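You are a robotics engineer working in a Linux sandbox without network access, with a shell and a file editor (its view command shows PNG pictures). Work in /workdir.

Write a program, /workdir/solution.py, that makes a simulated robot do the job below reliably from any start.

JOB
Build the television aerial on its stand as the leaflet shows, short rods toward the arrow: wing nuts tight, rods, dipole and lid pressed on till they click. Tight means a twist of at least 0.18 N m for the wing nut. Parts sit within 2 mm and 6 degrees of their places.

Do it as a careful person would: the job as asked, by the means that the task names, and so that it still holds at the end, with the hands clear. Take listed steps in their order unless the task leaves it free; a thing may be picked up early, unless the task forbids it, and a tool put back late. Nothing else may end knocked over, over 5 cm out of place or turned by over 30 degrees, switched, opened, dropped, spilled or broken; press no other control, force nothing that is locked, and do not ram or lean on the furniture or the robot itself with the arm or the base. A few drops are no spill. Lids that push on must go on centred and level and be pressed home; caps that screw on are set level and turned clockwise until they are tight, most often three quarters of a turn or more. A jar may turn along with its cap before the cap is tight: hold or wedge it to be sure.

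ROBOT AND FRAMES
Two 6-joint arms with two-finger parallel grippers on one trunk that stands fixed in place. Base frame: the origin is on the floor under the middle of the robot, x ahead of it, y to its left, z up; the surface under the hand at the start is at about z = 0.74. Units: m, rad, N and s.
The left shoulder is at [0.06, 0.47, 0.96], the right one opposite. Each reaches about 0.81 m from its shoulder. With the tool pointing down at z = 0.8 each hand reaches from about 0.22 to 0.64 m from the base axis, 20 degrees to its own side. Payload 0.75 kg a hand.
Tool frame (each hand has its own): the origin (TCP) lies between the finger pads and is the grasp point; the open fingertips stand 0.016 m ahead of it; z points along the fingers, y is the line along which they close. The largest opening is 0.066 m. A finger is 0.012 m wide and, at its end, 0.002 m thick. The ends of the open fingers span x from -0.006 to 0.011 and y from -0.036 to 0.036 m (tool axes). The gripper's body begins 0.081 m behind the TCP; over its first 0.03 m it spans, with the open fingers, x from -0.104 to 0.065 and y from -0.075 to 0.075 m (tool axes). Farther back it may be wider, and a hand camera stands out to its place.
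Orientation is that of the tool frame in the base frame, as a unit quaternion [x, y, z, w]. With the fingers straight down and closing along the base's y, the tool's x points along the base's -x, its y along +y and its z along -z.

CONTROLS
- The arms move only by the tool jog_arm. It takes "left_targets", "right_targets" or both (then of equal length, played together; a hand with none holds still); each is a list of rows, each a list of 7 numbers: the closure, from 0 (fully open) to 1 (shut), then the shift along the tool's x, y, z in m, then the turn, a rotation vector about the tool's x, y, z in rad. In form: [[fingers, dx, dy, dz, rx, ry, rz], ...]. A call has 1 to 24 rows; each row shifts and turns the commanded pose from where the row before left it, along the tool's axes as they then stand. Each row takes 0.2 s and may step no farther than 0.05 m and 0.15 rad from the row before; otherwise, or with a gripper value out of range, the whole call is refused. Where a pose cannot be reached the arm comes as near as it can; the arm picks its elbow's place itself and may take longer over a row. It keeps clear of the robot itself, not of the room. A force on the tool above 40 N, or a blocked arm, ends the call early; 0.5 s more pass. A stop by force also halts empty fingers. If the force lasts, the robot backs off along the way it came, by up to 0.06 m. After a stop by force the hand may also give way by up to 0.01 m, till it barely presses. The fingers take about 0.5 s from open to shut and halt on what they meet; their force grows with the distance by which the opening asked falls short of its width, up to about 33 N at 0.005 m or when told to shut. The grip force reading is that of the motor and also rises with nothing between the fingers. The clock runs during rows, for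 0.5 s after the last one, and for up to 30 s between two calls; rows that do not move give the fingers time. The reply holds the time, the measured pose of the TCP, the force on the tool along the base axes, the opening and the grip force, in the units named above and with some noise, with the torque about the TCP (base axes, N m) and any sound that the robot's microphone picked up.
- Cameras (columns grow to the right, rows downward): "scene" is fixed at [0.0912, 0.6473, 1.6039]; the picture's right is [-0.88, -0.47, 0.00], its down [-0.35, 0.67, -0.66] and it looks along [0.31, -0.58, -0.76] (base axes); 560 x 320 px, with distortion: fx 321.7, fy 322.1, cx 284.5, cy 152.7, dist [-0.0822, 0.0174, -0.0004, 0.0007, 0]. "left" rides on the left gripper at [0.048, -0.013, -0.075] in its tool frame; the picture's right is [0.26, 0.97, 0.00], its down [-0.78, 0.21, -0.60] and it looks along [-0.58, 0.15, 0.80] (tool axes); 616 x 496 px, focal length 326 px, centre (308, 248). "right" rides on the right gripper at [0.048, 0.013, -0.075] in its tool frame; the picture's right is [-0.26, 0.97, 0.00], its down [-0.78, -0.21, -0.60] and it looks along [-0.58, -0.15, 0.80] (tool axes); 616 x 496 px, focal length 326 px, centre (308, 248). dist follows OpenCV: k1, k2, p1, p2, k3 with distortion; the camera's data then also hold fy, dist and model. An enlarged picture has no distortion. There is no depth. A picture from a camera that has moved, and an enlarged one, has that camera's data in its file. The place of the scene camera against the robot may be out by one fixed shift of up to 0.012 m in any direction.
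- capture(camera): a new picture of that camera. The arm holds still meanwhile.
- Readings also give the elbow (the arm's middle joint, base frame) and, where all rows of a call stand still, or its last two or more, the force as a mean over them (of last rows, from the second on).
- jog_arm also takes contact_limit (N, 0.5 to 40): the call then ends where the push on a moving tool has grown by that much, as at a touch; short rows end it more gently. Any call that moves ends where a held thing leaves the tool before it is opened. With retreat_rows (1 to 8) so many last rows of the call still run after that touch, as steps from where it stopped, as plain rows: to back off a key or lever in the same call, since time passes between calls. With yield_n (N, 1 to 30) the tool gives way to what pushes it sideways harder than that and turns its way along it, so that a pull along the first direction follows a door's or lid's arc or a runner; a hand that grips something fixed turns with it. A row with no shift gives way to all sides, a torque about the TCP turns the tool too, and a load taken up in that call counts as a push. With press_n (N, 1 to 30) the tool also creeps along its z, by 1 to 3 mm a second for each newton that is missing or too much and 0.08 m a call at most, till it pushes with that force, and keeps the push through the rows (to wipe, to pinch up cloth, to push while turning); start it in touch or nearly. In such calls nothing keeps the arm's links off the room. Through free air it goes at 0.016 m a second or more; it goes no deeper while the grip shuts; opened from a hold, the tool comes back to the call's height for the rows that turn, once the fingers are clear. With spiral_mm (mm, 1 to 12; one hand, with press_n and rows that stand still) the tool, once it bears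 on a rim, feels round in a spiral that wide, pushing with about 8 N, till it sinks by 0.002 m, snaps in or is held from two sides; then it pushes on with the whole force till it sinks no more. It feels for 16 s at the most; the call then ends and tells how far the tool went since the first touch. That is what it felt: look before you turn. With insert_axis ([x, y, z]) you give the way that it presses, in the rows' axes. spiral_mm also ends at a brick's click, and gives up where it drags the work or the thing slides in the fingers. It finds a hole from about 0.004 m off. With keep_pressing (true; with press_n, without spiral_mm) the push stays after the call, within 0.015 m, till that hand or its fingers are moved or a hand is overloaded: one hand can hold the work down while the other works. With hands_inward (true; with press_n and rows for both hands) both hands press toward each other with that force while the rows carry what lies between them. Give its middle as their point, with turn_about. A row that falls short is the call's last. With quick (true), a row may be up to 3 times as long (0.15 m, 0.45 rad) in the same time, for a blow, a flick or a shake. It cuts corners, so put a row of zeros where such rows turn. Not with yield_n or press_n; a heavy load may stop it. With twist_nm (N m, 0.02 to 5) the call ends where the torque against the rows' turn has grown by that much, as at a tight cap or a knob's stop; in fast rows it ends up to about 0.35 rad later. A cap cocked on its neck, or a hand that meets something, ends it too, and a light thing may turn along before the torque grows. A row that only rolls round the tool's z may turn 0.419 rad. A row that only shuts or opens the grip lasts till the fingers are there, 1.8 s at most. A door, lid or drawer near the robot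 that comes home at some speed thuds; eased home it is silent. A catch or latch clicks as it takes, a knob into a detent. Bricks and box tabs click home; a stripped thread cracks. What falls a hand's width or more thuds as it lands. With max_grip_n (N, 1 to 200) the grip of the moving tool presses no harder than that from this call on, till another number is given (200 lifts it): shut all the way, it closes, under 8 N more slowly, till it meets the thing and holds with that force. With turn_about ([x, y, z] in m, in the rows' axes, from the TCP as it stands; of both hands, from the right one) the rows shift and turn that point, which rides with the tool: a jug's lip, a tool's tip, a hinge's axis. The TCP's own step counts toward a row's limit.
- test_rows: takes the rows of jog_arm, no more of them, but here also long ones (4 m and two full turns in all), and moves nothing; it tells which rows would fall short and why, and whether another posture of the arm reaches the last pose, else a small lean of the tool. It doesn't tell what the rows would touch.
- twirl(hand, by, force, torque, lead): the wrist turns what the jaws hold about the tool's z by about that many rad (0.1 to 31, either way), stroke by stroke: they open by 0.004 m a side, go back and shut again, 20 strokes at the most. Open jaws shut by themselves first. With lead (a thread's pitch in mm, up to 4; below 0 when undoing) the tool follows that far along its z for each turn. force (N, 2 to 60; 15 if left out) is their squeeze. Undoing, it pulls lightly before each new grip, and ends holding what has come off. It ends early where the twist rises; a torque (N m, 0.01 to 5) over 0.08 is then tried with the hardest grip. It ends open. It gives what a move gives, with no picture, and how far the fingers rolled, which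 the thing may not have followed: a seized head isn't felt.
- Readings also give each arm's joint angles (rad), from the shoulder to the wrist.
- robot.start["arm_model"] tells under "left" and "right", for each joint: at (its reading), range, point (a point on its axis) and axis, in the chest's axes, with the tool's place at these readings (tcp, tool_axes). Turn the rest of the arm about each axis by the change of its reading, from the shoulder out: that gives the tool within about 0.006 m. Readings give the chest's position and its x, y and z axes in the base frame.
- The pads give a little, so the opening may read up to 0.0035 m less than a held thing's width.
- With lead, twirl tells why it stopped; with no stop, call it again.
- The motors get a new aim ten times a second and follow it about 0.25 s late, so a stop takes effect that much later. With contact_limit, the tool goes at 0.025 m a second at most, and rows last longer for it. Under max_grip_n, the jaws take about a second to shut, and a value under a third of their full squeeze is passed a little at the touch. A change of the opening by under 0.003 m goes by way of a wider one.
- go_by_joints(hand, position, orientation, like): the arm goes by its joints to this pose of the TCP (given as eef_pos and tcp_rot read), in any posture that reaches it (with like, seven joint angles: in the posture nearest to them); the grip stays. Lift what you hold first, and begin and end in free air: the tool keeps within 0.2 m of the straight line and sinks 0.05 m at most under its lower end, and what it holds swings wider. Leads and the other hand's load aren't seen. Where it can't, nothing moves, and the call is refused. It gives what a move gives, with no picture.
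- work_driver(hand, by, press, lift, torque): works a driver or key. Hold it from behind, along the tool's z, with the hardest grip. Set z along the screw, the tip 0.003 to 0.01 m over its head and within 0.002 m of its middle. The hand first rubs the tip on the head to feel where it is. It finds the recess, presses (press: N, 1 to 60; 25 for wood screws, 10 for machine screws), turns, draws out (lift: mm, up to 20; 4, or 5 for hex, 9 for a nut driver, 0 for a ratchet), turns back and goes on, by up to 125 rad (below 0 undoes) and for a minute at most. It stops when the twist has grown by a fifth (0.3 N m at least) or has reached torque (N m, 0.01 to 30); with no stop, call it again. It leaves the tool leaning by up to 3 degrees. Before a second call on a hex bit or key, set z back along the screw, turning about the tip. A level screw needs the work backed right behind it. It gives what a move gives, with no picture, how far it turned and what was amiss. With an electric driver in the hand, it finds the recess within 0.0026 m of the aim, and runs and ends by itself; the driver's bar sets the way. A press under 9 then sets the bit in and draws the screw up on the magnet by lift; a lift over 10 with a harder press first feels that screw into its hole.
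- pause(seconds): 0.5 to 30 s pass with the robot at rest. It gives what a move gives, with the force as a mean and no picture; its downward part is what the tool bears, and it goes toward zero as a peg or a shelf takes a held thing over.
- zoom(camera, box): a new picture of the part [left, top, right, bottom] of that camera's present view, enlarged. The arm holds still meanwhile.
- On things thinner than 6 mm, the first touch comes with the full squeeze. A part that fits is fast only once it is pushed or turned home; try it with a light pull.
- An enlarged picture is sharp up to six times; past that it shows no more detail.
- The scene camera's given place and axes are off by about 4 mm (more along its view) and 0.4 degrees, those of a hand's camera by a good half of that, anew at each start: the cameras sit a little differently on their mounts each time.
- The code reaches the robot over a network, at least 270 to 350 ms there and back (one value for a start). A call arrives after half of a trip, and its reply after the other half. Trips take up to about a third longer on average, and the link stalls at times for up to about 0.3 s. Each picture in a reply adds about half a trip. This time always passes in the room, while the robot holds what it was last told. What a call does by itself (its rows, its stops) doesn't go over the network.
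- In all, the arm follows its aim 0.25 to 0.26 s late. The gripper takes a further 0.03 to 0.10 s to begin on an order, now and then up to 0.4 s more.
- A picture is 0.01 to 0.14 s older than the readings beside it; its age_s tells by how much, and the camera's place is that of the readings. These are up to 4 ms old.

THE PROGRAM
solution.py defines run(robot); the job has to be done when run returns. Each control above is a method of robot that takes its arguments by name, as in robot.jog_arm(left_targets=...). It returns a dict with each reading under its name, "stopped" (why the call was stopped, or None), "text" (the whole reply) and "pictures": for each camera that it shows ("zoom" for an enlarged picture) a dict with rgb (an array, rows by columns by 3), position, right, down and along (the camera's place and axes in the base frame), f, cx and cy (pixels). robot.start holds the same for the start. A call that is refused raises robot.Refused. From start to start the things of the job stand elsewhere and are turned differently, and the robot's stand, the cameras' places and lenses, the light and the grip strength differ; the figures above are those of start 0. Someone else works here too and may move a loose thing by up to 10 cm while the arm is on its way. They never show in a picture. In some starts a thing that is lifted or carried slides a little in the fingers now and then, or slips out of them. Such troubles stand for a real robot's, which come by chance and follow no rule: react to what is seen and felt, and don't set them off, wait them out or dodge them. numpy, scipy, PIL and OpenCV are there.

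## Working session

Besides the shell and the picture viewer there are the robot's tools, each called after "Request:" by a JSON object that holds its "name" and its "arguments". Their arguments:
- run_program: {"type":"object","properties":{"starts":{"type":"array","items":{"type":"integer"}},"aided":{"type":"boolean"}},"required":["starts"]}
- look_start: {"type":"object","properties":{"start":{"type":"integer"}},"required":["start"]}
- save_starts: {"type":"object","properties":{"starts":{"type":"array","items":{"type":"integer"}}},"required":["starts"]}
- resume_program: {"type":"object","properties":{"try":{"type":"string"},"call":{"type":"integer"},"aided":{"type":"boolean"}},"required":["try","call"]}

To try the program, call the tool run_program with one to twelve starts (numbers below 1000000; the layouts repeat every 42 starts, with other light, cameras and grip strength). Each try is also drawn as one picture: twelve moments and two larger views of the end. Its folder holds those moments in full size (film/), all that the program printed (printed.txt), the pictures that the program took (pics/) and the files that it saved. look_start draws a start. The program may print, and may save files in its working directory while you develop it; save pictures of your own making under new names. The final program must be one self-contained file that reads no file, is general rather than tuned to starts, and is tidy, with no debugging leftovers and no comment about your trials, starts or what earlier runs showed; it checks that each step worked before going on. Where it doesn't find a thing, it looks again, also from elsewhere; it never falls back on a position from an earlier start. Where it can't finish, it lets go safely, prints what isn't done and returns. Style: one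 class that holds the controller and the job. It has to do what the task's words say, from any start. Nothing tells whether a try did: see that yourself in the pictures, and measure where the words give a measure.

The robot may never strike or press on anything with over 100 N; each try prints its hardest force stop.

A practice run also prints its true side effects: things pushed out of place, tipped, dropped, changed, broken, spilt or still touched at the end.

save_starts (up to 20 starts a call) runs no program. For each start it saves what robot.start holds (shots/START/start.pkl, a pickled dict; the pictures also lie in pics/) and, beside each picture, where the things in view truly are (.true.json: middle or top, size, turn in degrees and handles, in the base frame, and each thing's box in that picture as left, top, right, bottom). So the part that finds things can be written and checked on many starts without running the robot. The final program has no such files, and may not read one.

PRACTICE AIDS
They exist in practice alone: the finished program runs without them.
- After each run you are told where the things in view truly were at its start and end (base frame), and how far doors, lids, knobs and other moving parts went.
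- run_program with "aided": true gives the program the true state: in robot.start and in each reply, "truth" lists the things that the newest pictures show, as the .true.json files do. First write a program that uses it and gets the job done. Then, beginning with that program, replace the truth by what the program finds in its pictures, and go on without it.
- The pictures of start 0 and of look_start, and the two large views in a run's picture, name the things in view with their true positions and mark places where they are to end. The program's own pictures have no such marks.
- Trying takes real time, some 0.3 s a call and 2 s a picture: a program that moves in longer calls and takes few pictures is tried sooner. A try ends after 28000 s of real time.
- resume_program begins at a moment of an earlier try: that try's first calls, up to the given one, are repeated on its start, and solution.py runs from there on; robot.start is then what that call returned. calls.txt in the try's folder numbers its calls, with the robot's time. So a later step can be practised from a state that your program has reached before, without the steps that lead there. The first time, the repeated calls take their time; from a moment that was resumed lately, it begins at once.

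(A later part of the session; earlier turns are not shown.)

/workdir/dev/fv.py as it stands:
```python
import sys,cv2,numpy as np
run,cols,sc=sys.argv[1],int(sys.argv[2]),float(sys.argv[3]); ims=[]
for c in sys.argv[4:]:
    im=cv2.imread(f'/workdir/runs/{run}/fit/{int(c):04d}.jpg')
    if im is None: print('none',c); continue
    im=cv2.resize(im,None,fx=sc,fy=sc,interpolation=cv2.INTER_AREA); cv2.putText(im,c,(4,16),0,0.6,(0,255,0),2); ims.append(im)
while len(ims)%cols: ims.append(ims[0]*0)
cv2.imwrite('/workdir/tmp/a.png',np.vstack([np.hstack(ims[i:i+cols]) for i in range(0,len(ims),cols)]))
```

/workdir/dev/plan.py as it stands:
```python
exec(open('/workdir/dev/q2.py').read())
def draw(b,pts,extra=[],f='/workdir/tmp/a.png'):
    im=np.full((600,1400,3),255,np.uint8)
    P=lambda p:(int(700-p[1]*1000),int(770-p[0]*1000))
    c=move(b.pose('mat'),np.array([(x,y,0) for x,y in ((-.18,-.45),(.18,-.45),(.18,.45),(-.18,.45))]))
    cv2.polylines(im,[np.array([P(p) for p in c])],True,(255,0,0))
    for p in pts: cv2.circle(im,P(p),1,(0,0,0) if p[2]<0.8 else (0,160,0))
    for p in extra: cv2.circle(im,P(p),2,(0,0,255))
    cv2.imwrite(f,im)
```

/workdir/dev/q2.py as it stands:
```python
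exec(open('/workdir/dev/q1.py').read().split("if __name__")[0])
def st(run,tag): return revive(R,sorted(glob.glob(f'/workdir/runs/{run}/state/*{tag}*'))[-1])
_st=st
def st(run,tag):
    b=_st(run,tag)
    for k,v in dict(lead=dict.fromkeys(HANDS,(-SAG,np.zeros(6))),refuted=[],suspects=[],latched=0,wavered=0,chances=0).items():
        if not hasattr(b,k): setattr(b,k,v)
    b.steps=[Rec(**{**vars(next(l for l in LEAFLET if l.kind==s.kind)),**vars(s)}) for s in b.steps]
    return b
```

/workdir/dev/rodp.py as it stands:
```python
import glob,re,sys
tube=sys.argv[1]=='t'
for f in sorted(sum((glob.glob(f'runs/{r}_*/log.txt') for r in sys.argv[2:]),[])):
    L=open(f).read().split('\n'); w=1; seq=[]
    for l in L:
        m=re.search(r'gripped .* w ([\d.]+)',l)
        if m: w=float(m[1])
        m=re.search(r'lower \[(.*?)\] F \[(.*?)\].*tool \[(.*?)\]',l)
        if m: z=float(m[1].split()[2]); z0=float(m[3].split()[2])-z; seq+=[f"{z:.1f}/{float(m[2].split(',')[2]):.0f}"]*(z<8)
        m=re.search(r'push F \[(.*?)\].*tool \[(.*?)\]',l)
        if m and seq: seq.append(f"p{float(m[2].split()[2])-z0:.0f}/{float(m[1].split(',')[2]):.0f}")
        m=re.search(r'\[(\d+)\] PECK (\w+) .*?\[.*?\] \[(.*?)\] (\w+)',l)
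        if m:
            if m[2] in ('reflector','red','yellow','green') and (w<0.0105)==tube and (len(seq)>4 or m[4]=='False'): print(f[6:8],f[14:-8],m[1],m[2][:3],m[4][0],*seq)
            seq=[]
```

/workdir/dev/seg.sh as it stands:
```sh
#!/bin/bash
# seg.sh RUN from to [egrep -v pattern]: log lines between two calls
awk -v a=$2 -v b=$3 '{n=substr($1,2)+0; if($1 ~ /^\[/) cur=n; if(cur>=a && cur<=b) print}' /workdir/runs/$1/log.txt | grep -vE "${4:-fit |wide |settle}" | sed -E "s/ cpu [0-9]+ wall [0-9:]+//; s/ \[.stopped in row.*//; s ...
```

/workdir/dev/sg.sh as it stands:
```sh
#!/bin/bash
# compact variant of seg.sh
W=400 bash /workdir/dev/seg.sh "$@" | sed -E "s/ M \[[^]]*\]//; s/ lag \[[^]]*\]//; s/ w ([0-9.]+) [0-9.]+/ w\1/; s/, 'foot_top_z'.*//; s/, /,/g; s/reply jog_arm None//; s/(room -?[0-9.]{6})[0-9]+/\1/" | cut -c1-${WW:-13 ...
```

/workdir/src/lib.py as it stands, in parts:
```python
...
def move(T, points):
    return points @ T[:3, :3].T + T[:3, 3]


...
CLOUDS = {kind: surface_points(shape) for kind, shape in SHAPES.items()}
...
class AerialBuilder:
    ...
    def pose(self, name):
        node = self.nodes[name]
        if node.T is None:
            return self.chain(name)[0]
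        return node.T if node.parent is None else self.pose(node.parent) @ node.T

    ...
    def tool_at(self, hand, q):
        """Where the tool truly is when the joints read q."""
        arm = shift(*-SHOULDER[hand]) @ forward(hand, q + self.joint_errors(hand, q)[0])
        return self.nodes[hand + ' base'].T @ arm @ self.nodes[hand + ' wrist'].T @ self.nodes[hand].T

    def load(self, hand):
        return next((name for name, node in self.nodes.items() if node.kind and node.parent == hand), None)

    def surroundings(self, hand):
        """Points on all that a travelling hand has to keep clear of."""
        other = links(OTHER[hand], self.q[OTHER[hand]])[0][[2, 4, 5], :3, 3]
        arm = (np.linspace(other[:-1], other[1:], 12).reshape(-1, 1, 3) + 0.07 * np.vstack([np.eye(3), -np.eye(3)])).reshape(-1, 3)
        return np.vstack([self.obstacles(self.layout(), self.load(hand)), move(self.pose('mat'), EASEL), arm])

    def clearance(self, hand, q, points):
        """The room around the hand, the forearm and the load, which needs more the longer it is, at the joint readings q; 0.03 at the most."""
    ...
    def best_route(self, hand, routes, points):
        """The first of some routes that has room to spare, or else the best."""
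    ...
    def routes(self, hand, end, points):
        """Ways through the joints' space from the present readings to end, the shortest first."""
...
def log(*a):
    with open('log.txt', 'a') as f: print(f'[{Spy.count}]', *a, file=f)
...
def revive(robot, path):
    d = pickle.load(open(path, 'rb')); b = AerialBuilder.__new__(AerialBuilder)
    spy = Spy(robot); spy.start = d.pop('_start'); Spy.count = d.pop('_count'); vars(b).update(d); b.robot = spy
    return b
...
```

```bash
cd /workdir; WW=170 bash dev/sg.sh 042_start34 925 990 "fit |wide |vantages|doubt" | cut -c1-190 | head -90
```

```text
[925] lower [0.1 -0.9 10.8 -0.5 0.7 0.3] F [1.5,-1.5,2.4] w0.0085 tool [504.5 255.4 927.1]
[926] lower [1.2 0. 6.1 -0.1 0.2 -0.1] F [-0.2,0.6,1.2] w0.0085 tool [503.8 256.1 922.3]
[927] lower [0.6 0.8 4.3 0.2 0.3 -0.2] F [-0.9,0.0,2.6] w0.0085 tool [503.2 255.5 920.3]
[928]  ['heard: snap']
[928] lower [0.6 1. 2. 0.4 0.2 -0.1] F [-2.6,0.5,3.1] w0.0085 tool [503.1 255.5 917.9]
[928] PECK reflector 3 [0. 0.] [0.6 1. 2. 0.4 0.2 -0.1] True 0.0
[929] relaxed F [4.8,-1.4,5.4] w0.0085 tool [503.5 255. 917.2]
[932] CHECKPOINT set reflector 3 t 1630.0
[933] PLACED reflector 3 True [-0.1 -0.2 -0. -0.4 1.7 -0.2] True 0
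[933] TRUTH {'reflector rod',[0.481,0.252,0.9],-90.0,0
[933] TRUTH {'reflector rod',[0.481,0.276,0.866],-90.0,0
[933] CHECKPOINT done reflector 3 t 1630.0
[933] WAY reflector 2 left 9.4 staged (0,0)
[933] travel left 36 spare 0.0 7
[936] likeness reflector 2 (0.57,1.0)
[936] rolls [(88,276),(177,277),(93,242),(2,355)]
[936] take reflector 2 left change [15.3 -0.5 15.9 -0.4 -89.5 -0.1] opening 0.018 lean 62 False
[936] WAY reflector 2 left 0.0 direct (0,0)
[936] travel left 38 spare 0.0 5
[939] likeness reflector 2 (0.7,0.82)
[939] rolls [(1,448),(90,452),(180,363),(90,273)]
[939] take reflector 2 left change [-15.3 -0.2 19. -0.4 91.6 -0.7] opening 0.028 lean 90 False
[939] WAY reflector 2 left 9.5 staged (0,0)
[939] travel left 38 spare 0.0 5
[942] likeness reflector 2 (0.56,1.0)
[942] take reflector 2 left change [1.6 0.2 -0.3 -0.1 -1.1 0.8] opening 0.018 lean 29 False
[945] settle [1.6 -2.3 0.4] [-0. 0.5 0.2]
[946] settle [0.2 -0.4 2.4] [0.6 -0.2 0.1]
[947] grasp error [-0.5 -0.5 -0.5 -0.2 0. 0.5]
[948] gripped F [-4.5,1.4,3.2] w0.0084 tool [413.2 458.5 776.1]
[950] in hand 0 deeper -0.8
[950] travel left 64 spare -0.5 25
[954] SET DOWN reflector 2 True False [371. 414.3 748.3] yaw -179.6 up [-9.9 -0.1] lean 50
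[957] relaxed F [-4.9,0.7,1.9] w0.0084 tool [379.9 440.9 770.2]
[959] travel left 16 spare 0.0 0
[962] travel left 10 spare 0.0 0
[964] spot [370. 412.] view 1 1.62 ['reflector 0.23 t11','reflector 0.09 t177']
[964] spot [368. 412.] view 0 1.59 ['reflector 0.17 t2','reflector 0.16 t112']
[964] spot [560. 566.] view 1 1.46 []
[964] spot [559. 569.] view 0 1.43 []
[964] spot [381. 472.] view 1 1.25 []
[964] spot [379. 491.] view 1 1.18 ['reflector -0.10 t3']
[964] travel left 11 spare 0.0 0
[966] travel left 8 spare 0.0 0
[968] spot [370. 413.] view 3 1.87 ['reflector 1.24 t8','reflector 1.19 t91']
[968] accepted reflector 2 1.24 [375.8 412.7 742.] yaw -175.9 up [-15. -0.6] 3 low 740
[968] WAY reflector 2 left 0.8 direct (0,0)
[968] travel left 43 spare 0.0 2
[971] likeness reflector 2 (0.67,1.0)
[971] rolls [(1,327),(91,270),(179,319),(90,372)]
[971] take reflector 2 left change [18.5 -1.5 17.2 -1.7 -104.8 -0.2] opening 0.028 lean 90 False
[971] WAY reflector 2 left 9.5 staged (0,0)
[971] travel left 22 spare 0.0 0
[973] likeness reflector 2 (0.64,1.0)
[973] rolls [(90,339),(1,239),(91,221),(179,285)]
[973] take reflector 2 left change [0.9 0.9 -0.2 -0.2 0.1 -0.2] opening 0.018 lean 30 False
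[976] settle [0.1 -1.1 0.2] [-0.6 0.2 -0.2]
[977] grasp error [-0.6 -0.5 -0.3 0.5 -0.1 -0.2]
[978] gripped F [0.5,0.0,2.3] w0.0086 tool [373.6 440.6 766.8]
[980] in hand 0 deeper -0.6
[980] travel left 114 spare -1.1 28
[980] CHECKPOINT stuck t 1738.9
[980] SETBACK RuntimeError('no free way for the hand') 
[981] TRUTH {'aerial stand',[0.48,0.042,0.803],-90.0,0
[981] TRUTH {'reflector rod',[0.367,0.413,0.762],2.0,90
[981] TRUTH {'reflector rod',[0.481,0.252,0.9],-90.0,0
[981] TRUTH {'reflector rod',[0.481,0.276,0.866],-90.0,0
[981] travel left 114 spare -1.1 28
[981] CHECKPOINT stuck t 1738.9
[981] SETBACK RuntimeError('no free way for the hand') 
[982] TRUTH {'aerial stand',[0.48,0.042,0.803],-90.0,0
[982] TRUTH {'reflector rod',[0.367,0.413,0.762],82.0,90
[982] TRUTH {'reflector rod',[0.481,0.252,0.9],-90.0,0
[982] TRUTH {'reflector rod',[0.481,0.276,0.866],-90.0,0
[982] travel left 114 spare -1.1 28
[982] CHECKPOINT stuck t 1738.9
[982] SETBACK RuntimeError('no free way for the hand') 
[983] TRUTH {'aerial stand',[0.48,0.042,0.803],-90.0,0
[983] TRUTH {'reflector rod',[0.367,0.413,0.763],147.0,90
[983] TRUTH {'reflector rod',[0.481,0.252,0.9],-90.0,0
[983] TRUTH {'reflector rod',[0.481,0.276,0.866],-90.0,0
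[983] travel left 114 spare -1.1 28
[983] CHECKPOINT stuck t 1738.9
[983] SETBACK RuntimeError('no free way for the hand') 
[984] TRUTH {'aerial stand',[0.48,0.042,0.803],-90.0,0
[984] TRUTH {'reflector rod',[0.368,0.413,0.763],158.0,90
[984] TRUTH {'reflector rod',[0.481,0.252,0.9],-90.0,0
[984] TRUTH {'reflector rod',[0.481,0.276,0.866],-90.0,0
[984] travel left 114 spare -1.1 28
[984] CHECKPOINT stuck t 1738.9
```

```bash
cd /workdir/tmp; cat > t_stuck.py <<'E'
exec(open('/workdir/dev/plan.py').read())
import time
b=revive(R,sorted(glob.glob('/workdir/runs/042_start34/state/*stuck*'))[0])
print([os.path.basename(p) for p in sorted(glob.glob('/workdir/runs/042_start34/state/*stuck*'))][:14])
for tag in ('0795_stuck','0980_stuck'):
    b=st('042_start34',tag); hand,end=b.end; pts=b.surroundings(hand)
    print(tag,hand,b.load(hand),'start',b.q[hand].round(2),b.pose(hand)[:3,3].round(3),round(b.clearance(hand,b.q[hand],pts),4),'end',end.round(2),b.tool_at(hand,end)[:3,3].round(3),round(b.clearance(hand,end,pts),4))
    best=b.best_route(hand,b.routes(hand,end,pts),pts)
    print(best.spare,best.tried,[b.tool_at(hand,q)[:3,3].round(3).tolist() for q in best.stops]); print([round(b.clearance(hand,q,pts)*1e3) for q in best.path])
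n=b.load(hand); draw(b,pts,np.vstack([move(b.pose(n),CLOUDS['reflector']),move(b.tool_at(hand,end)@b.nodes[n].T,CLOUDS['reflector'])]))
E
python3 t_stuck.py; cd ..; WW=150 bash dev/sg.sh 042_start34 775 812 "fit |wide |vantages|doubt|spot|TRUTH" | head -40
```

```text
['0795_stuck.pkl', '0798_stuck.pkl', '0801_stuck.pkl', '0803_stuck.pkl', '0980_stuck.pkl', '0981_stuck.pkl', '0982_stuck.pkl', '0983_stuck.pkl', '0984_stuck.pkl', '0985_stuck.pkl', '0986_stuck.pkl', '0987_stuck.pkl', '0988_stuck.pkl', '0989_stuck.pkl']
0795_stuck right lid start [ 0.45  1.16  0.79 -0.59  0.72 -2.23] [ 0.7  -0.23  0.76] -0.0064 end [0.86 0.73 1.58 0.94 0.57 1.66] [0.35 0.   0.78] 0.0219
-1.4487635439076931 28 [[0.701, -0.235, 0.762], [0.701, -0.295, 0.77], [0.701, -0.295, 0.92], [0.351, 0.034, 0.92], [0.351, 0.034, 0.801], [0.351, 0.004, 0.783]]
[-4, -3, -3, -3, 2, 7, 7, 11, 12, 17, 23, 29, 30, 30, 25, 17, 9, 14, 18, 21, 28, 30, 30, 30, 30, 30, 30, 30, 30, 30, 30, 30, 30, 30, 25, 17, 9, 9, 15, 22, 29, 30, 30, 30, 30, 30, 30, 30, 30, 30, 30, 30, 30, 30, 30, 30, 30, 30, 28, 22]
0980_stuck left reflector 2 start [ 0.1   0.6   1.83 -0.03  1.21  1.61] [0.37 0.44 0.77] 0.01 end [ 1.19  0.63  1.93 -1.5   0.77 -2.42] [0.37 0.12 0.79] 0.0122
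-1.0587947776817044 28 [[0.373, 0.439, 0.774], [0.403, 0.491, 0.81], [0.403, 0.491, 1.04], [0.366, -0.033, 1.04], [0.366, -0.033, 0.807], [0.366, 0.117, 0.788]]
[15, 19, 24, 30, 30, 30, 30, 30, 28, 27, 27, 30, 30, 30, 30, 30, 30, 30, 30, 30, 30, 30, 30, 30, 30, 30, 26, 20, 15, 11, 9, 7, 6, 7, 9, 12, 15, 18, 22, 18, 18, 18, 21, 24, 27, 30, 30, 30, 30, 30, 30, 30, 30, 30, 30, 30, 30, 30, 30, 30, 30, 30, 30, 30, 30, 30, 30, 30, 30, 30, 30, 30, 30, 30, 30, 30, 30, 30, 30, 30, 30, 30, 30, 30, 30, 23, 18, 14, 13, 14, 16, 20, 25, 30, 29, 29, 28, 28, 27, 27, 26, 26, 25, 24, 24, 23, 22, 21, 20, 19, 18, 17, 16, 12]
[775] relaxed F [4.0,1.6,-0.7] w0.0534 tool [696.3 -235.7 763.3]
[777] SETBACK RuntimeError('the fingers have missed the lid') 
[779] relaxed F [5.8,3.8,-1.4] w0.0582 tool [671.8 -238.2 787.5]
[780] travel right 11 spare 0.0 1
[783] travel right 8 spare 0.0 0
[785] accepted lid 0.97 [712.9 -237.1 740.2] yaw -5.6 up [-0.2 0.6] 1 low 740
[785] WAY lid right 9.1 staged (0,0)
[785] travel right 10 spare 0.0 1
[787] likeness lid (0.71,1.0)
[787] take lid right change [-0.1 -0. 0.2 0.1 0.2 -0.1] opening 0.066 lean 40 False
[790] settle [-1.1 1.4 -0.8] [0. 0.1 -0.1]
[791] settle [-0.5 0.6 0.6] [-0.2 0.4 -0.4]
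[792] grasp error [-0.4 -0.8 -1. 0.3 -0.2 -0.2]
[793] gripped F [-2.6,-1.7,3.5] w0.0531 tool [702.5 -235.7 761.]
[795] in hand 3 deeper 1.3
[795] travel right 60 spare -1.4 28
[795] CHECKPOINT stuck t 1405.5
[795] SETBACK RuntimeError('no free way for the hand') 
[797] relaxed F [-3.1,-0.3,0.2] w0.0531 tool [700.5 -236.5 763.1]
[798] travel right 58 spare -1.4 28
[798] CHECKPOINT stuck t 1410.8
[798] SETBACK RuntimeError('no free way for the hand') 
[800] relaxed F [-7.7,-4.9,1.6] w0.0531 tool [700.3 -236.1 781.7]
[801] travel right 61 spare -1.1 28
[801] CHECKPOINT stuck t 1415.4
[801] SETBACK RuntimeError('no free way for the hand') 
[803] relaxed F [-5.3,-2.3,1.3] w0.0531 tool [697.9 -237.2 797.5]
[803] travel right 61 spare -1.0 28
[803] CHECKPOINT stuck t 1418.3
[803] SETBACK RuntimeError('no free way for the hand') 
[805] relaxed F [-8.1,-4.9,0.6] w0.0531 tool [698.2 -237. 797.7]
[806] travel right 64 spare -0.2 27
[810] SET DOWN lid True False [350.8 14.7 747.] yaw 90.4 up [0. 0.] lean 39
```

View /workdir/tmp/a.png

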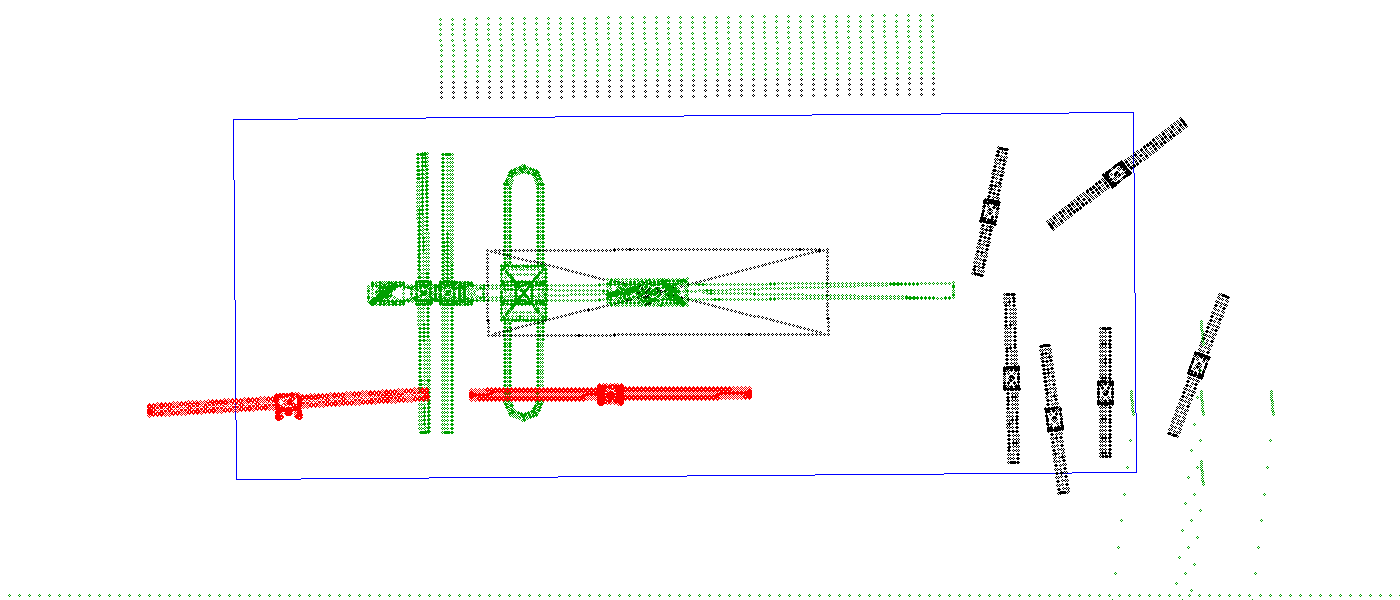

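```bash
cd /workdir; WW=160 bash dev/sg.sh 042_start40 205 345 "fit |wide |vantages|travel|spot" | head -110
```

```text
[205] lower [0. -0.1 -0.1 -0.7 -0.2 0.1] F [-3.5,-3.7,12.4] w0.0216 tool [478.1 -69.4 860.3]
[205] PECK clamp [0. 0.] [0. -0.1 -0.1 -0.7 -0.2 0.1] False 0.0
[206] relaxed F [1.3,0.9,-0.8] w0.0216 tool [478. -69. 860.5]
[209] CHECKPOINT set clamp t 462.8
[210] PLACED clamp True [-0.6 -0.2 0.3 0.3 0.3 -0.] False 0
[210] TRUTH {'boom clamp',[0.482,-0.066,0.844],-90.0,0
[210] CHECKPOINT done clamp t 462.8
[210] WAY nut 2 left 2.2 direct (0,0)
[215] likeness nut 2 (0.36,1.0)
[215] take nut 2 left change [-0.9 1. 0.1 0.3 -0.4 -0.6] opening 0.029 lean 32 False
[218] settle [-1.2 0.5 -0.5] [-0. 0.1 -0.1]
[219] grasp error [0.1 0.1 -0.3 -1.2 0.5 0.4]
[220] gripped F [-0.4,0.4,8.2] w0.0136 tool [523.8 319.4 766.]
[222] in hand 2 deeper 1.4
[222] mount nut 2 left cost 0.9 ['boom','stand','clamp']
[225] doubt [0.4 0.2 0.3 0.4 0.5 0.2]
[228] doubt [0.3 0.2 0.3 0.3 0.5 0.2] lean 31 room 0.0028 in hand [1.9 0.1 1.3 -0.1 -1.5 -0.7]
[228] CHECKPOINT hover nut 2 t 500.1
[228] in hand 1 deeper 1.2
[228] settle [5.7 3. -0.3] [-0.2 -0. -0.1]
[229] settle [-0.3 0.2 1.6] [0.1 0.4 -0.2]
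[230] lower [-0.1 0.8 3. -0. -0.5 0.3] F [2.0,-2.3,2.9] w0.0136 tool [478.8 -29.6 877.8]
[231] lower [0.1 0.8 2.9 -0. -0.5 -0.] F [-4.1,5.4,2.7] w0.0136 tool [479. -29.7 877.7]
[232] lower [0.3 0.8 2.8 -0.1 -0.6 -0.1] F [-3.6,4.2,5.5] w0.0136 tool [479.2 -29.8 877.6]
[233] lower [2. 0.7 3.1 -0.1 -1.1 -0.1] F [0.0,-1.0,5.9] w0.0136 tool [480.1 -31. 877.9]
[233] PECK nut 2 [-0.05 5.] [1.9 5.7 3.1 -0.1 -1.1 -0.1] False 0.0
[234] relaxed F [3.9,-5.1,5.1] w0.0136 tool [480.2 -31.1 877.7]
[237] in hand 2 deeper 1.1
[237] settle [0.2 0.4 -4.7] [-0.2 0.6 -0.1]
[238] lower [2.6 0. 11. -0.3 -0.9 0.4] F [-5.6,8.7,-1.0] w0.0136 tool [476.1 -35.2 885.9]
[239] lower [-0.2 0.1 5.8 -0.1 0.2 0.1] F [-6.3,8.1,-0.5] w0.0136 tool [474.5 -33.3 880.8]
[240] lower [1.6 0. 4.6 0.1 -0.2 -0.1] F [-0.7,1.8,0.5] w0.0136 tool [475.5 -34.6 879.5]
[241] lower [0.4 -0.6 0.2 0.3 0.3 -0.2] F [-2.2,2.9,0.1] w0.0136 tool [474.3 -34.3 875.2]
[242] lower [0.9 -0.5 0. 0.3 0.4 -0.2] F [-4.3,4.3,9.5] w0.0136 tool [474.7 -34.7 875.]
[242] PECK nut 2 [0. 0.] [0.9 -0.5 0. 0.3 0.4 -0.2] False 3.1
[243] relaxed F [-3.0,3.6,-0.8] w0.0136 tool [475.7 -35.4 878.4]
[246] CHECKPOINT set nut 2 t 522.8
[246] SCREW nut 2 right cost 1.0 room 2.7 lean 10
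[251] NUT nut 2 None False
[251] TRUTH {'aerial stand',[0.482,-0.076,0.803],-90.0,0
[251] TRUTH {'wing nut',[0.486,-0.043,0.867],126.0,14
[251] TRUTH {'wing nut',[0.645,0.201,0.756],100.0,0
[253] NUT nut 2 None False
[253] TRUTH {'aerial stand',[0.482,-0.076,0.803],-90.0,0
[253] TRUTH {'wing nut',[0.486,-0.043,0.867],126.0,14
[256] NUT nut 2 None False
[256] TRUTH {'aerial stand',[0.482,-0.076,0.803],-90.0,0
[256] TRUTH {'wing nut',[0.486,-0.043,0.867],126.0,14
[256] TRUTH {'wing nut',[0.645,0.201,0.756],100.0,0
[256] SETBACK RuntimeError('the nut 2 has not stayed on its seat') 
[257] TRUTH {'aerial stand',[0.482,-0.076,0.803],-90.0,0
[257] TRUTH {'wing nut',[0.486,-0.043,0.867],126.0,14
[257] TRUTH {'wing nut',[0.645,0.201,0.756],100.0,0
[271] WAY nut 1 left 2.7 direct (-14,0)
[276] likeness nut 1 (0.39,1.0)
[276] take nut 1 left change [0.2 -0.1 -0.1 -0.1 0.2 0.3] opening 0.029 lean 32 False
[279] settle [1. 1.1 1.3] [-0.3 -0.1 0.3]
[280] settle [0.6 1.2 1.8] [-0.2 -0.3 0.]
[281] grasp error [0.8 -0.3 -0.2 -0.1 0.4 0.2]
[282] gripped F [-3.7,0.9,2.7] w0.0135 tool [465.1 272. 765.5]
[284] in hand 1 deeper 1.0
[284] mount nut 1 left cost 0.9 ['boom','stand','clamp']
[287] doubt [0.5 0.2 0.4 0.6 0.5 0.3]
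[290] doubt [0.7 0.3 0.3 0.7 0.6 0.3] lean 32 room 0.0030 in hand [-3.1 -0.4 -0.2 -2.8 -11.2 22.9]
[290] CHECKPOINT hover nut 1 t 624.7
[290] in hand 12 deeper 1.0
[290] SETBACK RuntimeError('the hand has met something') 
[291] TRUTH {'aerial stand',[0.482,-0.076,0.803],-90.0,0
[291] TRUTH {'wing nut',[0.484,-0.041,0.884],-30.0,15
[291] TRUTH {'wing nut',[0.485,-0.041,0.868],126.0,11
[292] relaxed F [1.4,-0.8,1.8] w0.0128 tool [476.6 -35.3 893.]
[295] SET DOWN nut 1 True False [321.7 -35.3 747.] yaw 90.1 up [0. 0.] lean 45
[298] relaxed F [-0.9,2.7,1.2] w0.0128 tool [327. -28.2 765.1]
[307] accepted nut 1 0.79 [323.7 -33.2 744.2] yaw 90.6 up [-0.7 2.] 1 low 744
[320] WAY nut 1 right 0.6 direct (0,0)
[322] likeness nut 1 (0.5,1.0)
[322] take nut 1 right change [0.5 -2.4 -0.2 0.4 -0.1 -0.8] opening 0.029 lean 16 False
[325] settle [0.3 -1. -0.3] [-0.6 0.2 -0.3]
[326] grasp error [1. 0.4 -0.6 -0.3 0.1 0.]
[327] gripped F [0.4,-0.8,6.6] w0.0138 tool [326.4 -38.9 762.8]
[329] in hand 1 deeper 0.6
[329] mount nut 1 right cost 0.2 ['boom','stand','clamp']
[331] doubt [0.2 0.2 0.4 0.3 0.7 0.2]
[334] doubt [0.2 0.2 0.4 0.3 0.6 0.2] lean 16 room 0.0028 in hand [1.1 0.2 0.2 1. -0.8 1.1]
[334] CHECKPOINT hover nut 1 t 725.7
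[334] in hand 1 deeper 0.3
[334] settle [3.9 -2.9 -5.9] [0.1 -0.6 -0.2]
[335] settle [0.7 -3.4 -4.7] [0.1 -0.4 -0.1]
[336] settle [0.9 -3.3 -4.5] [0.2 -0.2 0.2]
[337] settle [0.9 -3.1 -4.1] [0.7 0.2 0.6]
[339] lower [2.1 1.8 11.3 -1.8 0.7 -0.] F [-0.3,8.8,9.9] w0.0137 tool [479.3 -43.7 885.]
[339] PECK nut 1 [-0.12 -5.] [2. -3.2 11.3 -1.8 0.7 -0.] False 0.0
[340] relaxed F [5.5,11.1,8.5] w0.0137 tool [479.4 -43.3 885.]
[341] relaxed F [4.6,10.4,7.1] w0.0137 tool [479.3 -43.4 884.9]
[344] in hand 10 deeper 0.8
[344] SETBACK RuntimeError('the hand has met something') 
[345] TRUTH {'aerial stand',[0.482,-0.076,0.803],-90.0,0
[345] TRUTH {'wing nut',[0.49,-0.045,0.882],-112.0,14
[345] TRUTH {'wing nut',[0.482,-0.041,0.865],94.0,0
```

```bash
cd /workdir; python3 - <<'E'
import re,glob,collections,numpy as np
res=collections.defaultdict(list)
for d in sorted(glob.glob('runs/04[12]_start*')):
    L=open(d+'/log.txt').read().split('\n')
    tool=lambda l:np.array(l.split('tool [')[1].strip('] ').split(),float)
    F=lambda l:np.array(l.split(' F [')[1].split(']')[0].split(','),float)
    for i,l in enumerate(L):
        if 'CHECKPOINT set' in l:
            kind=l.split('set ')[1].split()[0]
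            j=i
            while 'PECK' not in L[j]: j-=1
            k=j
            while 'tool [' not in L[k]: k-=1
            r=[x for x in L[j:i] if 'relaxed' in x]
            pop=any('pop' in x for x in L[j:i])
            res[kind if kind in('nut','balun','clamp','boom','bracket','lid','dipole') else 'rod'].append((round(tool(r[-1])[2]-tool(L[k])[2],1),round(F(L[k])[2]),round(F(r[-1])[2]),pop,d[5:]))
for k,v in res.items():
    z=np.array([x[0] for x in v]); print(k,len(v),np.percentile(z,[0,10,50,90,100]).round(1),[x[:3] for x in sorted(v)[-5:]] if k in('nut','balun') else '', 'pops',[(float(x[0]),x[1],x[2]) for x in v if x[3]])
E
grep -h "reply" runs/042_start{33,36,39}/log.txt | grep -vE "heard: (snap|pop)'|torque" | cut -c1-200 | head -12; WW=150 bash dev/sg.sh 042_start41 622 634 "fit |wide |travel|vantages|doubt"; WW=150 bash dev/sg.sh 042_start33 834 846 "fit |wide |travel|vantages|doubt"; sed -n 1,40p src/h_seek.py
```

```text
boom 24 [-0.2  0.   0.1  1.1  1.4]  pops []
clamp 24 [-0.6 -0.1  0.2  0.8  1.6]  pops []
nut 70 [-0.6 -0.1  0.2  0.4  3.4] [(np.float64(1.0), 8, 0), (np.float64(1.3), 12, 0), (np.float64(1.4), 9, -2), (np.float64(1.9), 8, -2), (np.float64(3.4), 10, -1)] pops []
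bracket 25 [-1.3 -0.2  0.2  0.8  2.1]  pops []
dipole 23 [-0.8 -0.7 -0.2  0.1  0.1]  pops [(-0.4, 4, 4), (0.0, 8, 6), (-0.2, 4, 2), (0.1, 7, 4), (0.0, 5, 4), (0.0, 7, 4), (-0.2, 5, -1), (-0.2, 4, 6)]
balun 22 [-0.2  0.   0.2  0.7  2.1] [(np.float64(0.4), 9, 1), (np.float64(0.6), 9, -2), (np.float64(0.7), 8, -1), (np.float64(1.7), 12, 1), (np.float64(2.1), 11, 0)] pops [(0.3, 11, -1), (2.1, 11, 0), (0.2, 6, -1)]
lid 21 [-0.4 -0.2  0.   1.1  4.5]  pops [(4.5, 2, -1)]
rod 178 [-1.5 -0.5 -0.1  0.1  2.1]  pops [(0.1, 4, 0), (0.1, 5, -3), (0.1, 11, -2), (0.1, 2, 0), (-0.3, 7, 3), (-0.2, 8, 0), (-0.1, 11, 6), (-0.1, 3, 0), (-0.3, 11, 4), (-0.2, 3, 1), (0.4, 5, 0), (-0.1, 7, -3), (0.0, 1, -2), (0.1, 5, -2), (0.4, 3, 0), (-0.2, 2, -1), (2.1, 7, -3), (0.0, 2, 2), (0.2, 13, 3), (-0.1, 3, 3), (0.2, 14, 2), (-0.2, 9, 6), (-0.3, 4, 1), (-0.1, 5, 4), (0.1, 13, 4), (-0.1, 4, 4), (-0.2, 3, 0), (-0.1, 4, 2), (0.0, 4, -4), (-0.1, 4, 6), (-0.1, 4, 3), (0.3, 11, 2), (0.1, 7, 8), (-0.2, 3, 7), (0.1, 10, -1), (0.0, 7, 3), (0.1, 6, 4), (0.0, 5, 8)]
[287]    reply jog_arm stopped in row 11 (right hand): the held thing left the tool; the commanded pose is now the measured one ['stopped in row 11 (right hand): the held thing left the tool; the comm
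[292]    reply jog_arm stopped in row 4 (right hand): the held thing left the tool; the commanded pose is now the measured one ['stopped in row 4 (right hand): the held thing left the tool; the comman
[304]    reply jog_arm stopped in row 2 (right hand): the held thing left the tool; the commanded pose is now the measured one ['stopped in row 2 (right hand): the held thing left the tool; the comman
[397]    reply jog_arm stopped in row 10 (right hand): the held thing left the tool; the commanded pose is now the measured one ['stopped in row 10 (right hand): the held thing left the tool; the comm
[401]    reply jog_arm stopped in row 11 (right hand): the held thing left the tool; the commanded pose is now the measured one ['stopped in row 11 (right hand): the held thing left the tool; the comm
[422]    reply jog_arm stopped in row 2 (right hand): the held thing left the tool; the commanded pose is now the measured one ['stopped in row 2 (right hand): the held thing left the tool; the comman
[682]    reply jog_arm stopped in row 10 (left hand): the held thing left the tool; the commanded pose is now the measured one ['stopped in row 10 (left hand): the held thing left the tool; the comman
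[250]    reply jog_arm stopped in row 11 (left hand): the held thing left the tool; the commanded pose is now the measured one ['stopped in row 11 (left hand): the held thing left the tool; the comman
[897]    reply jog_arm stopped in row 7 (right hand): the held thing left the tool; the commanded pose is now the measured one ['stopped in row 7 (right hand): the held thing left the tool; the comman
[128]    reply jog_arm stopped in row 24 (left hand): the held thing left the tool; the commanded pose is now the measured one ['stopped in row 24 (left hand): the held thing left the tool; the comman
[157]    reply jog_arm stopped in row 1 (left hand): the held thing left the tool; the commanded pose is now the measured one ['stopped in row 1 (left hand): the held thing left the tool; the commande
[310]    reply jog_arm stopped in row 11 (left hand): the held thing left the tool; the commanded pose is now the measured one ['stopped in row 11 (left hand): the held thing left the tool; the comman
[622] settle [0.3 0.8 3.4] [0.1 0.1 0.1]
[623] settle [0.5 -1.3 2.] [0.4 0.1 -0.3]
[624] settle [-0. -0.9 1.7] [0.4 0.2 -0.1]
[626] lower [-0.2 -0.3 3.8 -0.1 0.3 -0.1] F [-5.6,-8.5,-0.6] w0.0143 tool [491.7 37.6 891.]
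[627] lower [0.1 -0.2 -0.3 -0. 0.5 -0.] F [-3.8,-8.2,0.0] w0.0143 tool [491.6 37.9 886.9]
[628] lower [0.5 -0.7 -0.3 -0.1 0.4 0.1] F [-3.1,-4.5,0.8] w0.0143 tool [492. 38.3 886.9]
[629] lower [0.7 -0.8 -0.6 -0.2 0.4 0.1] F [-4.3,-7.8,3.5] w0.0143 tool [492.1 38.5 886.6]
[630] lower [0.8 -0.9 -0.7 -0.2 0.3 0.1] F [-7.0,-7.8,6.4] w0.0143 tool [492.2 38.6 886.5]
[630] PECK balun [0. 0.] [0.8 -0.9 -0.7 -0.2 0.3 0.1] False 0.0
[631]  ['heard: pop']
[631] relaxed F [-4.6,-5.8,-0.8] w0.0143 tool [492.5 39.4 886.7]
[634] CHECKPOINT set balun t 1182.4
[834] lower [-3.2 -2.1 9.2 -0.2 0.1 -0.4] F [-3.8,3.5,8.7] w0.014 tool [509.2 52.4 891.5]
[834] PECK balun [0. 0.] [-3.2 -2.1 9.2 -0.2 0.1 -0.4] False 0.0
[835] relaxed F [-0.3,-0.6,0.8] w0.014 tool [509.8 51.9 891.9]
[838] in hand 7 deeper 4.5
[838] settle [-0.3 1.2 -4.5] [-1.8 0.5 0.2]
[839] settle [2.1 -2.1 -4.3] [-2.1 0.8 -1.7]
[840] settle [-0.4 1.1 -4.8] [-1.4 -0. -0.5]
[841] settle [0.1 0.4 -4.7] [-1.5 0.1 -0.9]
[842] lower [0.7 -0.2 10. 0.2 -2.3 0.1] F [-5.6,6.4,0.3] w0.014 tool [508.7 55.5 891.9]
[843]  ['heard: pop']
[843] lower [-0.9 -1. 9.9 -0. -2.1 -0.3] F [-2.1,2.3,4.2] w0.014 tool [509.4 54.1 891.9]
[844] lower [-1.3 -1.2 9.4 -0.1 -2.1 -0.3] F [-5.1,7.3,6.5] w0.014 tool [509.6 53.7 891.4]
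[845] lower [-0.6 -2.4 5.9 -0.2 -2.2 -0.2] F [-1.0,0.3,8.2] w0.014 tool [510.8 54.3 887.8]
[845] PECK balun [0. -1.2] [-0.6 -3.6 5.9 -0.2 -2.2 -0.2] False 4.1
[846] TRUTH {'balun board',[0.52,0.051,0.874],89.0,8

    # ---- finding the parts
    def keep(self, view, number, close=False):
        """Gives a view a frame of its own, so that it stays of use when the hand has moved on."""
        self.add(f'view {number}', view.camera, np.eye(4), np.full(6, 1e-6))
        view.camera, view.close = f'view {number}', close
        self.attach(view.camera, None)
        return view

    def enter(self, name, kind, T):
        """Enters a part that lies about at T."""
        self.add(name, None, T, np.ones(6), kind=kind)
        self.P[self.nodes[name].at, self.nodes[name].at] = lying_doubt(kind, T, 30)

    def forget(self, name):
        self.lost_at = self.pose(name)[:3, 3]
        self.attach(name, None)
        self.nodes[name].kind = None

    def ground(self, name):
        """Takes in that a part lies flat, if its foot is clearly on the mat or clearly beside it, or if it seems to be sunk."""
        kind, T = self.nodes[name].kind, self.pose(name)
        up = max((U[2, :3] * [s, s, 1] for U in RESTS[kind] for s in ((1,) if kind == 'bracket' else (1, -1))), key=T[2, :3].dot)
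        flat = frame(turn(np.cross(T[:3, :3] @ up, UP)) @ T[:3, :3], T[:3, 3])
        corners = move(inv(self.pose('mat')) @ flat, SHAPES[kind].corners)
        beyond = (np.abs(corners[corners[:, 2] < corners[:, 2].min() + 0.003, :2]) - MAT_SIZE / 2).max(1)
        height = (MAT if beyond.mean() < 0 else TABLE) - lowest(SHAPES[kind], flat)
        if lowest(SHAPES[kind], T) < TABLE - 0.007:
            self.enter(name, kind, lifted(flat, height))
        elif up @ T[2, :3] > 0.95 and abs(height) < 0.005 and (beyond.max() < -0.006 or beyond.min() > 0.006):
            D, J = self.relative(name, None)
            A = adjoint(inv(frame(D[:3, :3])))
            H = A.T @ np.diag(1 / spread(1e3, 1e3, 0.6, 0.4, 0.4, 1e3) ** 2) @ A
            self.update(J, H, H @ offset(D, lifted(flat, height)))

    def check_roll(self, view, name):
        """Looks from close by whether a rod stands on its legs, as was thought, or lies otherwise."""
        kind, T = self.nodes[name].kind, self.pose(name)
        options = rod_rolls(view, self.pose(view.camera), kind, T, self.blockers(view, [name]))
        for option in options:
```

```bash
cd /workdir; WW=140 bash dev/sg.sh 042_start37 700 935 "fit |wide |travel|vantages|spot|TRUTH|settle|likeness|relaxed|CHECK|grasp e|gripped|rolls|accepted|take |lower|push| doubt \[[^l]*$" | cut -c1-150 | head -70
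```

```text
[708] in hand 1 deeper 1.2
[708] mount reflector 3 left cost 0.0 ['bracket','reflector 2','boom']
[716] doubt [0.2 0.2 0.3 0.2 0.5 0.1] lean 2 room 0.0041 in hand [-0. -0.9 1.4 -1.3 0.9 0.1]
[716] in hand 2 deeper 1.0
[726] PECK reflector 3 [0. 0.] [-0.2 -0.8 -3.1 1.4 -0.3 -0.2] False 0.0
[730] in hand 12 deeper 2.3
[738] PECK reflector 3 [0. 0.] [-0.1 -1.6 2.1 1.5 -0.3 -0.5] False 0.0
[742] in hand 18 deeper 3.5
[749] PECK reflector 3 [-1.2 0.] [-1.4 0.6 5.4 1.8 -0.1 -0.1] False 0.0
[754] in hand 25 deeper 4.3
[754] SETBACK RuntimeError('the reflector 3 has shifted in the fingers') 
[760] SET DOWN reflector 3 True False [355.1 89.8 747.1] yaw -0.7 up [0. 0.] lean 25
[770] WAY reflector 3 left 2.5 direct (0,0)
[782] in hand 1 deeper 0.6
[782] mount reflector 3 left cost 0.0 ['bracket','reflector 2','boom']
[791] doubt [0.2 0.1 0.3 0.2 0.5 0.1] lean 2 room 0.0058 in hand [0.2 -2.8 1.1 -1.7 0.3 0.2]
[791] in hand 2 deeper 0.5
[801] PECK reflector 3 [1.2 0.] [1.2 0.6 -3.9 1.6 -1.2 0.2] False 0.0
[805] in hand 20 deeper 3.2
[805] SETBACK RuntimeError('the reflector 3 has shifted in the fingers') 
[812] SET DOWN reflector 3 True False [355.2 90. 747.1] yaw -0.7 up [0. 0.] lean 20
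[822] WAY reflector 3 left 2.5 direct (0,0)
[834] in hand 1 deeper -2.0
[834] mount reflector 3 left cost 0.0 ['bracket','reflector 2','boom']
[843] doubt [0.2 0.2 0.3 0.2 0.6 0.1] lean 1 room 0.0057 in hand [-0. -2.1 -1.8 -1.5 1. 0.1]
[843] in hand 2 deeper -2.2
[853] PECK reflector 3 [-2.4 0.] [-1.5 2.1 -2.7 2.2 -1.4 0.] False 0.0
[857] in hand 24 deeper -4.4
[857] SETBACK RuntimeError('the reflector 3 has shifted in the fingers') 
[864] SET DOWN reflector 3 True False [355.3 90.1 747.1] yaw -0.7 up [0. 0.] lean 25
[874] WAY reflector 3 left 2.5 direct (0,0)
[884] in hand 3 deeper 3.4
[884] mount reflector 3 left cost 0.0 ['bracket','reflector 2','boom']
[891] doubt [0.2 0.1 0.3 0.2 0.4 0.1] lean 5 room 0.0032 in hand [-1.1 -0.5 3.6 -1.9 4.6 -0.1]
[891] in hand 5 deeper 3.4
[899]  ['heard: snap']
[899] PECK reflector 3 [2.4 0.] [0.8 -0.4 1.9 -0.6 -0.1 -0.2] True 0.0
[904] PLACED reflector 3 True [0.1 -0.1 0.6 0. -0.6 -0.] True 0
[904] WAY reflector 1 left 4.0 direct (0,0)
[913] in hand 2 deeper 2.1
[913] mount reflector 1 left cost 0.2 ['bracket','reflector 3','lid','reflector 2']
[919] doubt [0.2 0.2 0.3 0.2 0.5 0.1] lean 13 room 0.0116 in hand [0. -2.1 2.9 -1.8 -2.4 -0.4]
[919] in hand 3 deeper 2.1
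[926] PECK reflector 1 [0. 0.] [2.4 0.9 -3.4 2.1 -1.5 0.3] False 0.0
[930] in hand 21 deeper 4.3
[930] SETBACK RuntimeError('the reflector 1 has shifted in the fingers') 
```

```bash
cd /workdir; python3 dev/rodp.py c 042 | cut -c1-200 | tail -42
```

```text
42 37 1102 red F 5.4/1 2.4/2 2.5/5 2.1/5 1.3/8 p-1/10 p-1/15 p-1/16 p-1/15 p-1/16 p-2/18
42 37 1123 red F 3.5/1 2.3/2 2.6/3 2.2/5 2.2/7 p2/10 p2/15 p1/16 p1/16 p1/20
42 37 1143 red F 7.0/2 4.6/2 2.5/2 1.8/5 1.7/6 1.8/9 p2/13 p2/16 p2/18
42 37 1155 red F 4.5/0 1.5/-0 1.4/4 -3.0/3 p-6/3
42 37 1173 red F 5.4/1 0.8/1 -1.3/2 -1.3/5 -1.4/7 -1.6/11 p-1/12 p-1/12 p-6/9
42 37 1192 red F 7.3/2 2.1/-1 0.8/2 1.3/4 1.0/5 -1.3/7 -1.4/8 p-2/14 p-2/14 p-2/18
42 37 1209 red F 1.4/0 -0.2/1 -1.0/3 -1.1/4 -1.2/7 p-1/9 p-6/4
42 37 1225 red F 7.3/0 5.8/1 2.4/2 1.8/5 0.4/6 -5.8/3
42 37 1238 red F 5.4/0 3.1/2 -2.2/1 p-3/2 p-3/4 p-6/3
42 37 1285 red F 7.8/2 5.1/2 2.5/3 2.4/5 2.2/7 2.2/9 p2/9 p2/14
42 37 1304 red F 1.8/0 1.7/3 1.4/4 0.9/7 p-4/4 p-4/9 p-4/9 p-4/14 p-4/19
42 37 1324 red F 2.2/-0 -0.0/1 -0.5/2 -2.6/2 p-3/5 p-4/10 p-4/8 p-4/14 p-4/17 p-4/18
42 37 1346 red F 7.7/3 2.1/2 1.0/6 0.8/6 -3.2/6 p-4/11 p-4/11 p-4/17 p-4/15 p-4/16 p-4/19
42 37 1363 red F 3.9/1 2.0/2 2.1/4 2.2/6 2.2/8 p2/14
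42 37 1384 red F 7.8/1 5.6/1 2.6/2 2.4/4 2.1/8 p2/9 p2/10 p2/14 p2/14 p2/17 p0/19
42 37 1429 red F 7.9/0 6.4/1 6.4/5 6.1/9 p6/14
42 37 1442 red F 6.7/0 6.1/3 5.8/9 p6/14
42 37 1460 red F 7.8/-1 3.8/-1 3.6/3 0.9/5 0.9/6 0.8/10 p1/12 p1/15 p0/15 p0/20
42 37 1544 red T 4.6/-0 2.8/1 2.7/2 2.5/6 -2.0/4 -2.6/7
42 37 1636 yel F
42 38 950 red F 6.8/1 5.3/4 5.2/7 p5/12
42 38 1021 red T 7.2/1 5.7/2 4.2/4 3.3/5 2.8/7 2.1/10 p-1/10
42 38 1069 yel F 7.6/1 6.9/1 5.6/4 5.2/4 4.6/7 2.9/9 p3/10 p2/13
42 38 1080 yel T 4.6/1 4.0/3 0.7/5 -1.8/4 -3.3/7
42 38 1146 gre F 7.9/6 7.5/8
42 39 946 yel F 7.9/8
42 39 960 yel F 7.1/-0 7.1/3 6.8/4 6.4/5
42 39 976 yel F 7.1/2 6.3/3 4.5/8 p4/9 p4/14
42 39 992 yel T 5.1/1 4.3/0 2.8/4 2.6/5 2.1/7 -0.9/10
42 39 1045 yel F 5.6/-1 4.0/2 3.5/4 3.5/6 3.6/11 p3/14
42 39 1059 yel F 5.5/1 3.7/4 3.8/5 3.4/8 p3/13
42 39 1078 yel F 7.8/0 4.5/1 3.3/3 3.1/5 3.0/8 p3/9 p1/10 p0/14 p0/16 p0/20
42 39 1095 yel F 5.5/1 4.0/3 4.1/5 4.0/8 p4/9 p4/14
42 39 1141 yel F 6.4/2 6.2/4 6.0/8 p6/9 p6/11
42 39 1155 yel F 6.0/0 5.5/3 5.5/5 5.5/6 p5/10 p5/11
42 39 1171 yel F 5.8/1 5.2/3 2.6/3 2.5/6 2.7/8 p3/10 p2/17
42 39 1187 yel F 6.5/1 6.0/2 6.1/4 6.1/6 p6/10 p6/16
42 39 1203 yel F 5.6/1 6.0/1 5.9/5 5.9/6 p6/8 p6/11 p5/16
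42 39 1216 yel T 5.8/-0 5.2/3 4.6/6 -1.9/2 -3.1/6
42 39 1245 gre F 7.9/2 7.5/8
42 39 1260 gre T 5.6/-1 3.2/-0 2.0/1 0.1/1 -0.7/5 -1.2/8
42 40 1440 red T 7.2/2 5.7/2 1.3/1 1.1/3 0.1/5
```

```bash
cd /workdir; WW=150 bash dev/sg.sh 042_start37 791 805 "fit |wide |travel|vantages|spot|CHECK" | cut -c1-150;  WW=150 bash dev/sg.sh 042_start37 1085 1245 "fit |wide |travel|vantages|spot|CHECK|settle|relaxed|lower|push" | cut -c1-150; python3 dev/fv.py 042_start37 3 0.8 791 805 1106 1159 1213 1242
```

```text
[791] doubt [0.2 0.1 0.3 0.2 0.5 0.1] lean 2 room 0.0058 in hand [0.2 -2.8 1.1 -1.7 0.3 0.2]
[791] in hand 2 deeper 0.5
[791] settle [0.4 0.4 -2.8] [-0.1 -0.2 0.1]
[792] settle [-1.7 1.7 -1.9] [0.1 -0.2 0.2]
[793] settle [-0.1 -1.7 -0.7] [-0.8 0.2 0.1]
[794] settle [0.4 0.3 -0.4] [-0.3 0.4 -0.]
[796] lower [0.2 0.1 10.3 0.4 -0.5 -0.1] F [-0.9,1.6,0.6] w0.0085 tool [447.6 250.7 926.9]
[797] lower [0.2 0.2 10. 0.4 -0.5 0.] F [-2.4,1.5,4.4] w0.0085 tool [447.6 250.7 926.6]
[798] lower [0.1 0.5 7.1 0.7 -0.7 0.1] F [-2.8,1.7,4.3] w0.0085 tool [447.4 250.5 923.8]
[799] lower [-0.4 1.1 2.9 1.1 -0.8 0.1] F [-1.4,0.8,3.1] w0.0085 tool [447.1 249.9 919.8]
[800] lower [-0.1 0.8 -0.4 1.4 -0.9 0.1] F [-2.4,1.6,3.7] w0.0085 tool [447.5 250. 916.7]
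[801] lower [0. 0.6 -3.9 1.6 -1.2 0.2] F [-0.6,1.2,3.1] w0.0085 tool [447.8 250. 913.3]
[801] PECK reflector 3 [1.2 0.] [1.2 0.6 -3.9 1.6 -1.2 0.2] False 0.0
[802] relaxed F [-2.4,1.1,-1.9] w0.0085 tool [447.8 249.6 912.6]
[805] in hand 20 deeper 3.2
[805] SETBACK RuntimeError('the reflector 3 has shifted in the fingers') 
[1085] in hand 3 deeper -0.9
[1102] PECK red 2 [0. 0.] [-5.1 -1.3 -1.7 0.3 -0.1 0.5] False 4.2
[1106] in hand 3 deeper -0.9
[1123] PECK red 2 [-1.2 0.] [-4.7 3.3 1.1 -0.4 0.1 0.3] False 1.3
[1124] TRUTH {'long director rod',[0.474,0.12,0.85],-88.0,0
[1124] TRUTH {'long director rod',[0.482,-0.015,0.858],-88.0,2
[1128] in hand 5 deeper -0.6
[1143] PECK red 2 [1.2 0.] [-2.5 4.4 1.7 -1.8 0.3 0.2] False 0.8
[1147] in hand 5 deeper -0.4
[1155] PECK red 2 [-2.4 0.] [-1.8 -1.3 -5.6 -0.3 -0. 0.] False 8.3
[1159] in hand 5 deeper -0.4
[1173] PECK red 2 [2.4 0.] [-0.9 -1.4 -6.1 -0.4 -1. 0.5] False 8.8
[1174] TRUTH {'long director rod',[0.474,0.12,0.85],-88.0,0
[1174] TRUTH {'long director rod',[0.477,-0.019,0.851],-88.0,2
[1178] in hand 5 deeper -0.3
[1192] PECK red 2 [-3.6 0.] [-6.1 -0.1 -1.7 0.5 -0.9 0.3] False 4.5
[1196] in hand 5 deeper -0.2
[1209] PECK red 2 [3.6 0.] [0.1 -1.9 -5.9 -0.5 -0.6 0.5] False 8.6
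[1213] in hand 5 deeper -0.2
[1225] PECK red 2 [-1.2 0.] [-1.7 -1.1 -5.8 -1.5 -0.8 -0.3] False 8.6
[1226] TRUTH {'long director rod',[0.474,0.12,0.85],-88.0,0
[1226] TRUTH {'long director rod',[0.479,-0.018,0.851],-89.0,2
[1230] in hand 5 deeper -0.2
[1238] PECK red 2 [1.2 0.] [-0.2 -2. -5.6 -0.2 -0.4 0.3] False 8.4
[1242] in hand 5 deeper -0.2
[1242] SETBACK RuntimeError('the red 2 does not go on') 
[1243] TRUTH {'aerial stand',[0.477,0.042,0.803],-89.0,0
[1243] TRUTH {'long director rod',[0.474,0.12,0.85],-88.0,0
[1243] TRUTH {'long director rod',[0.479,-0.02,0.872],-89.0,3
```

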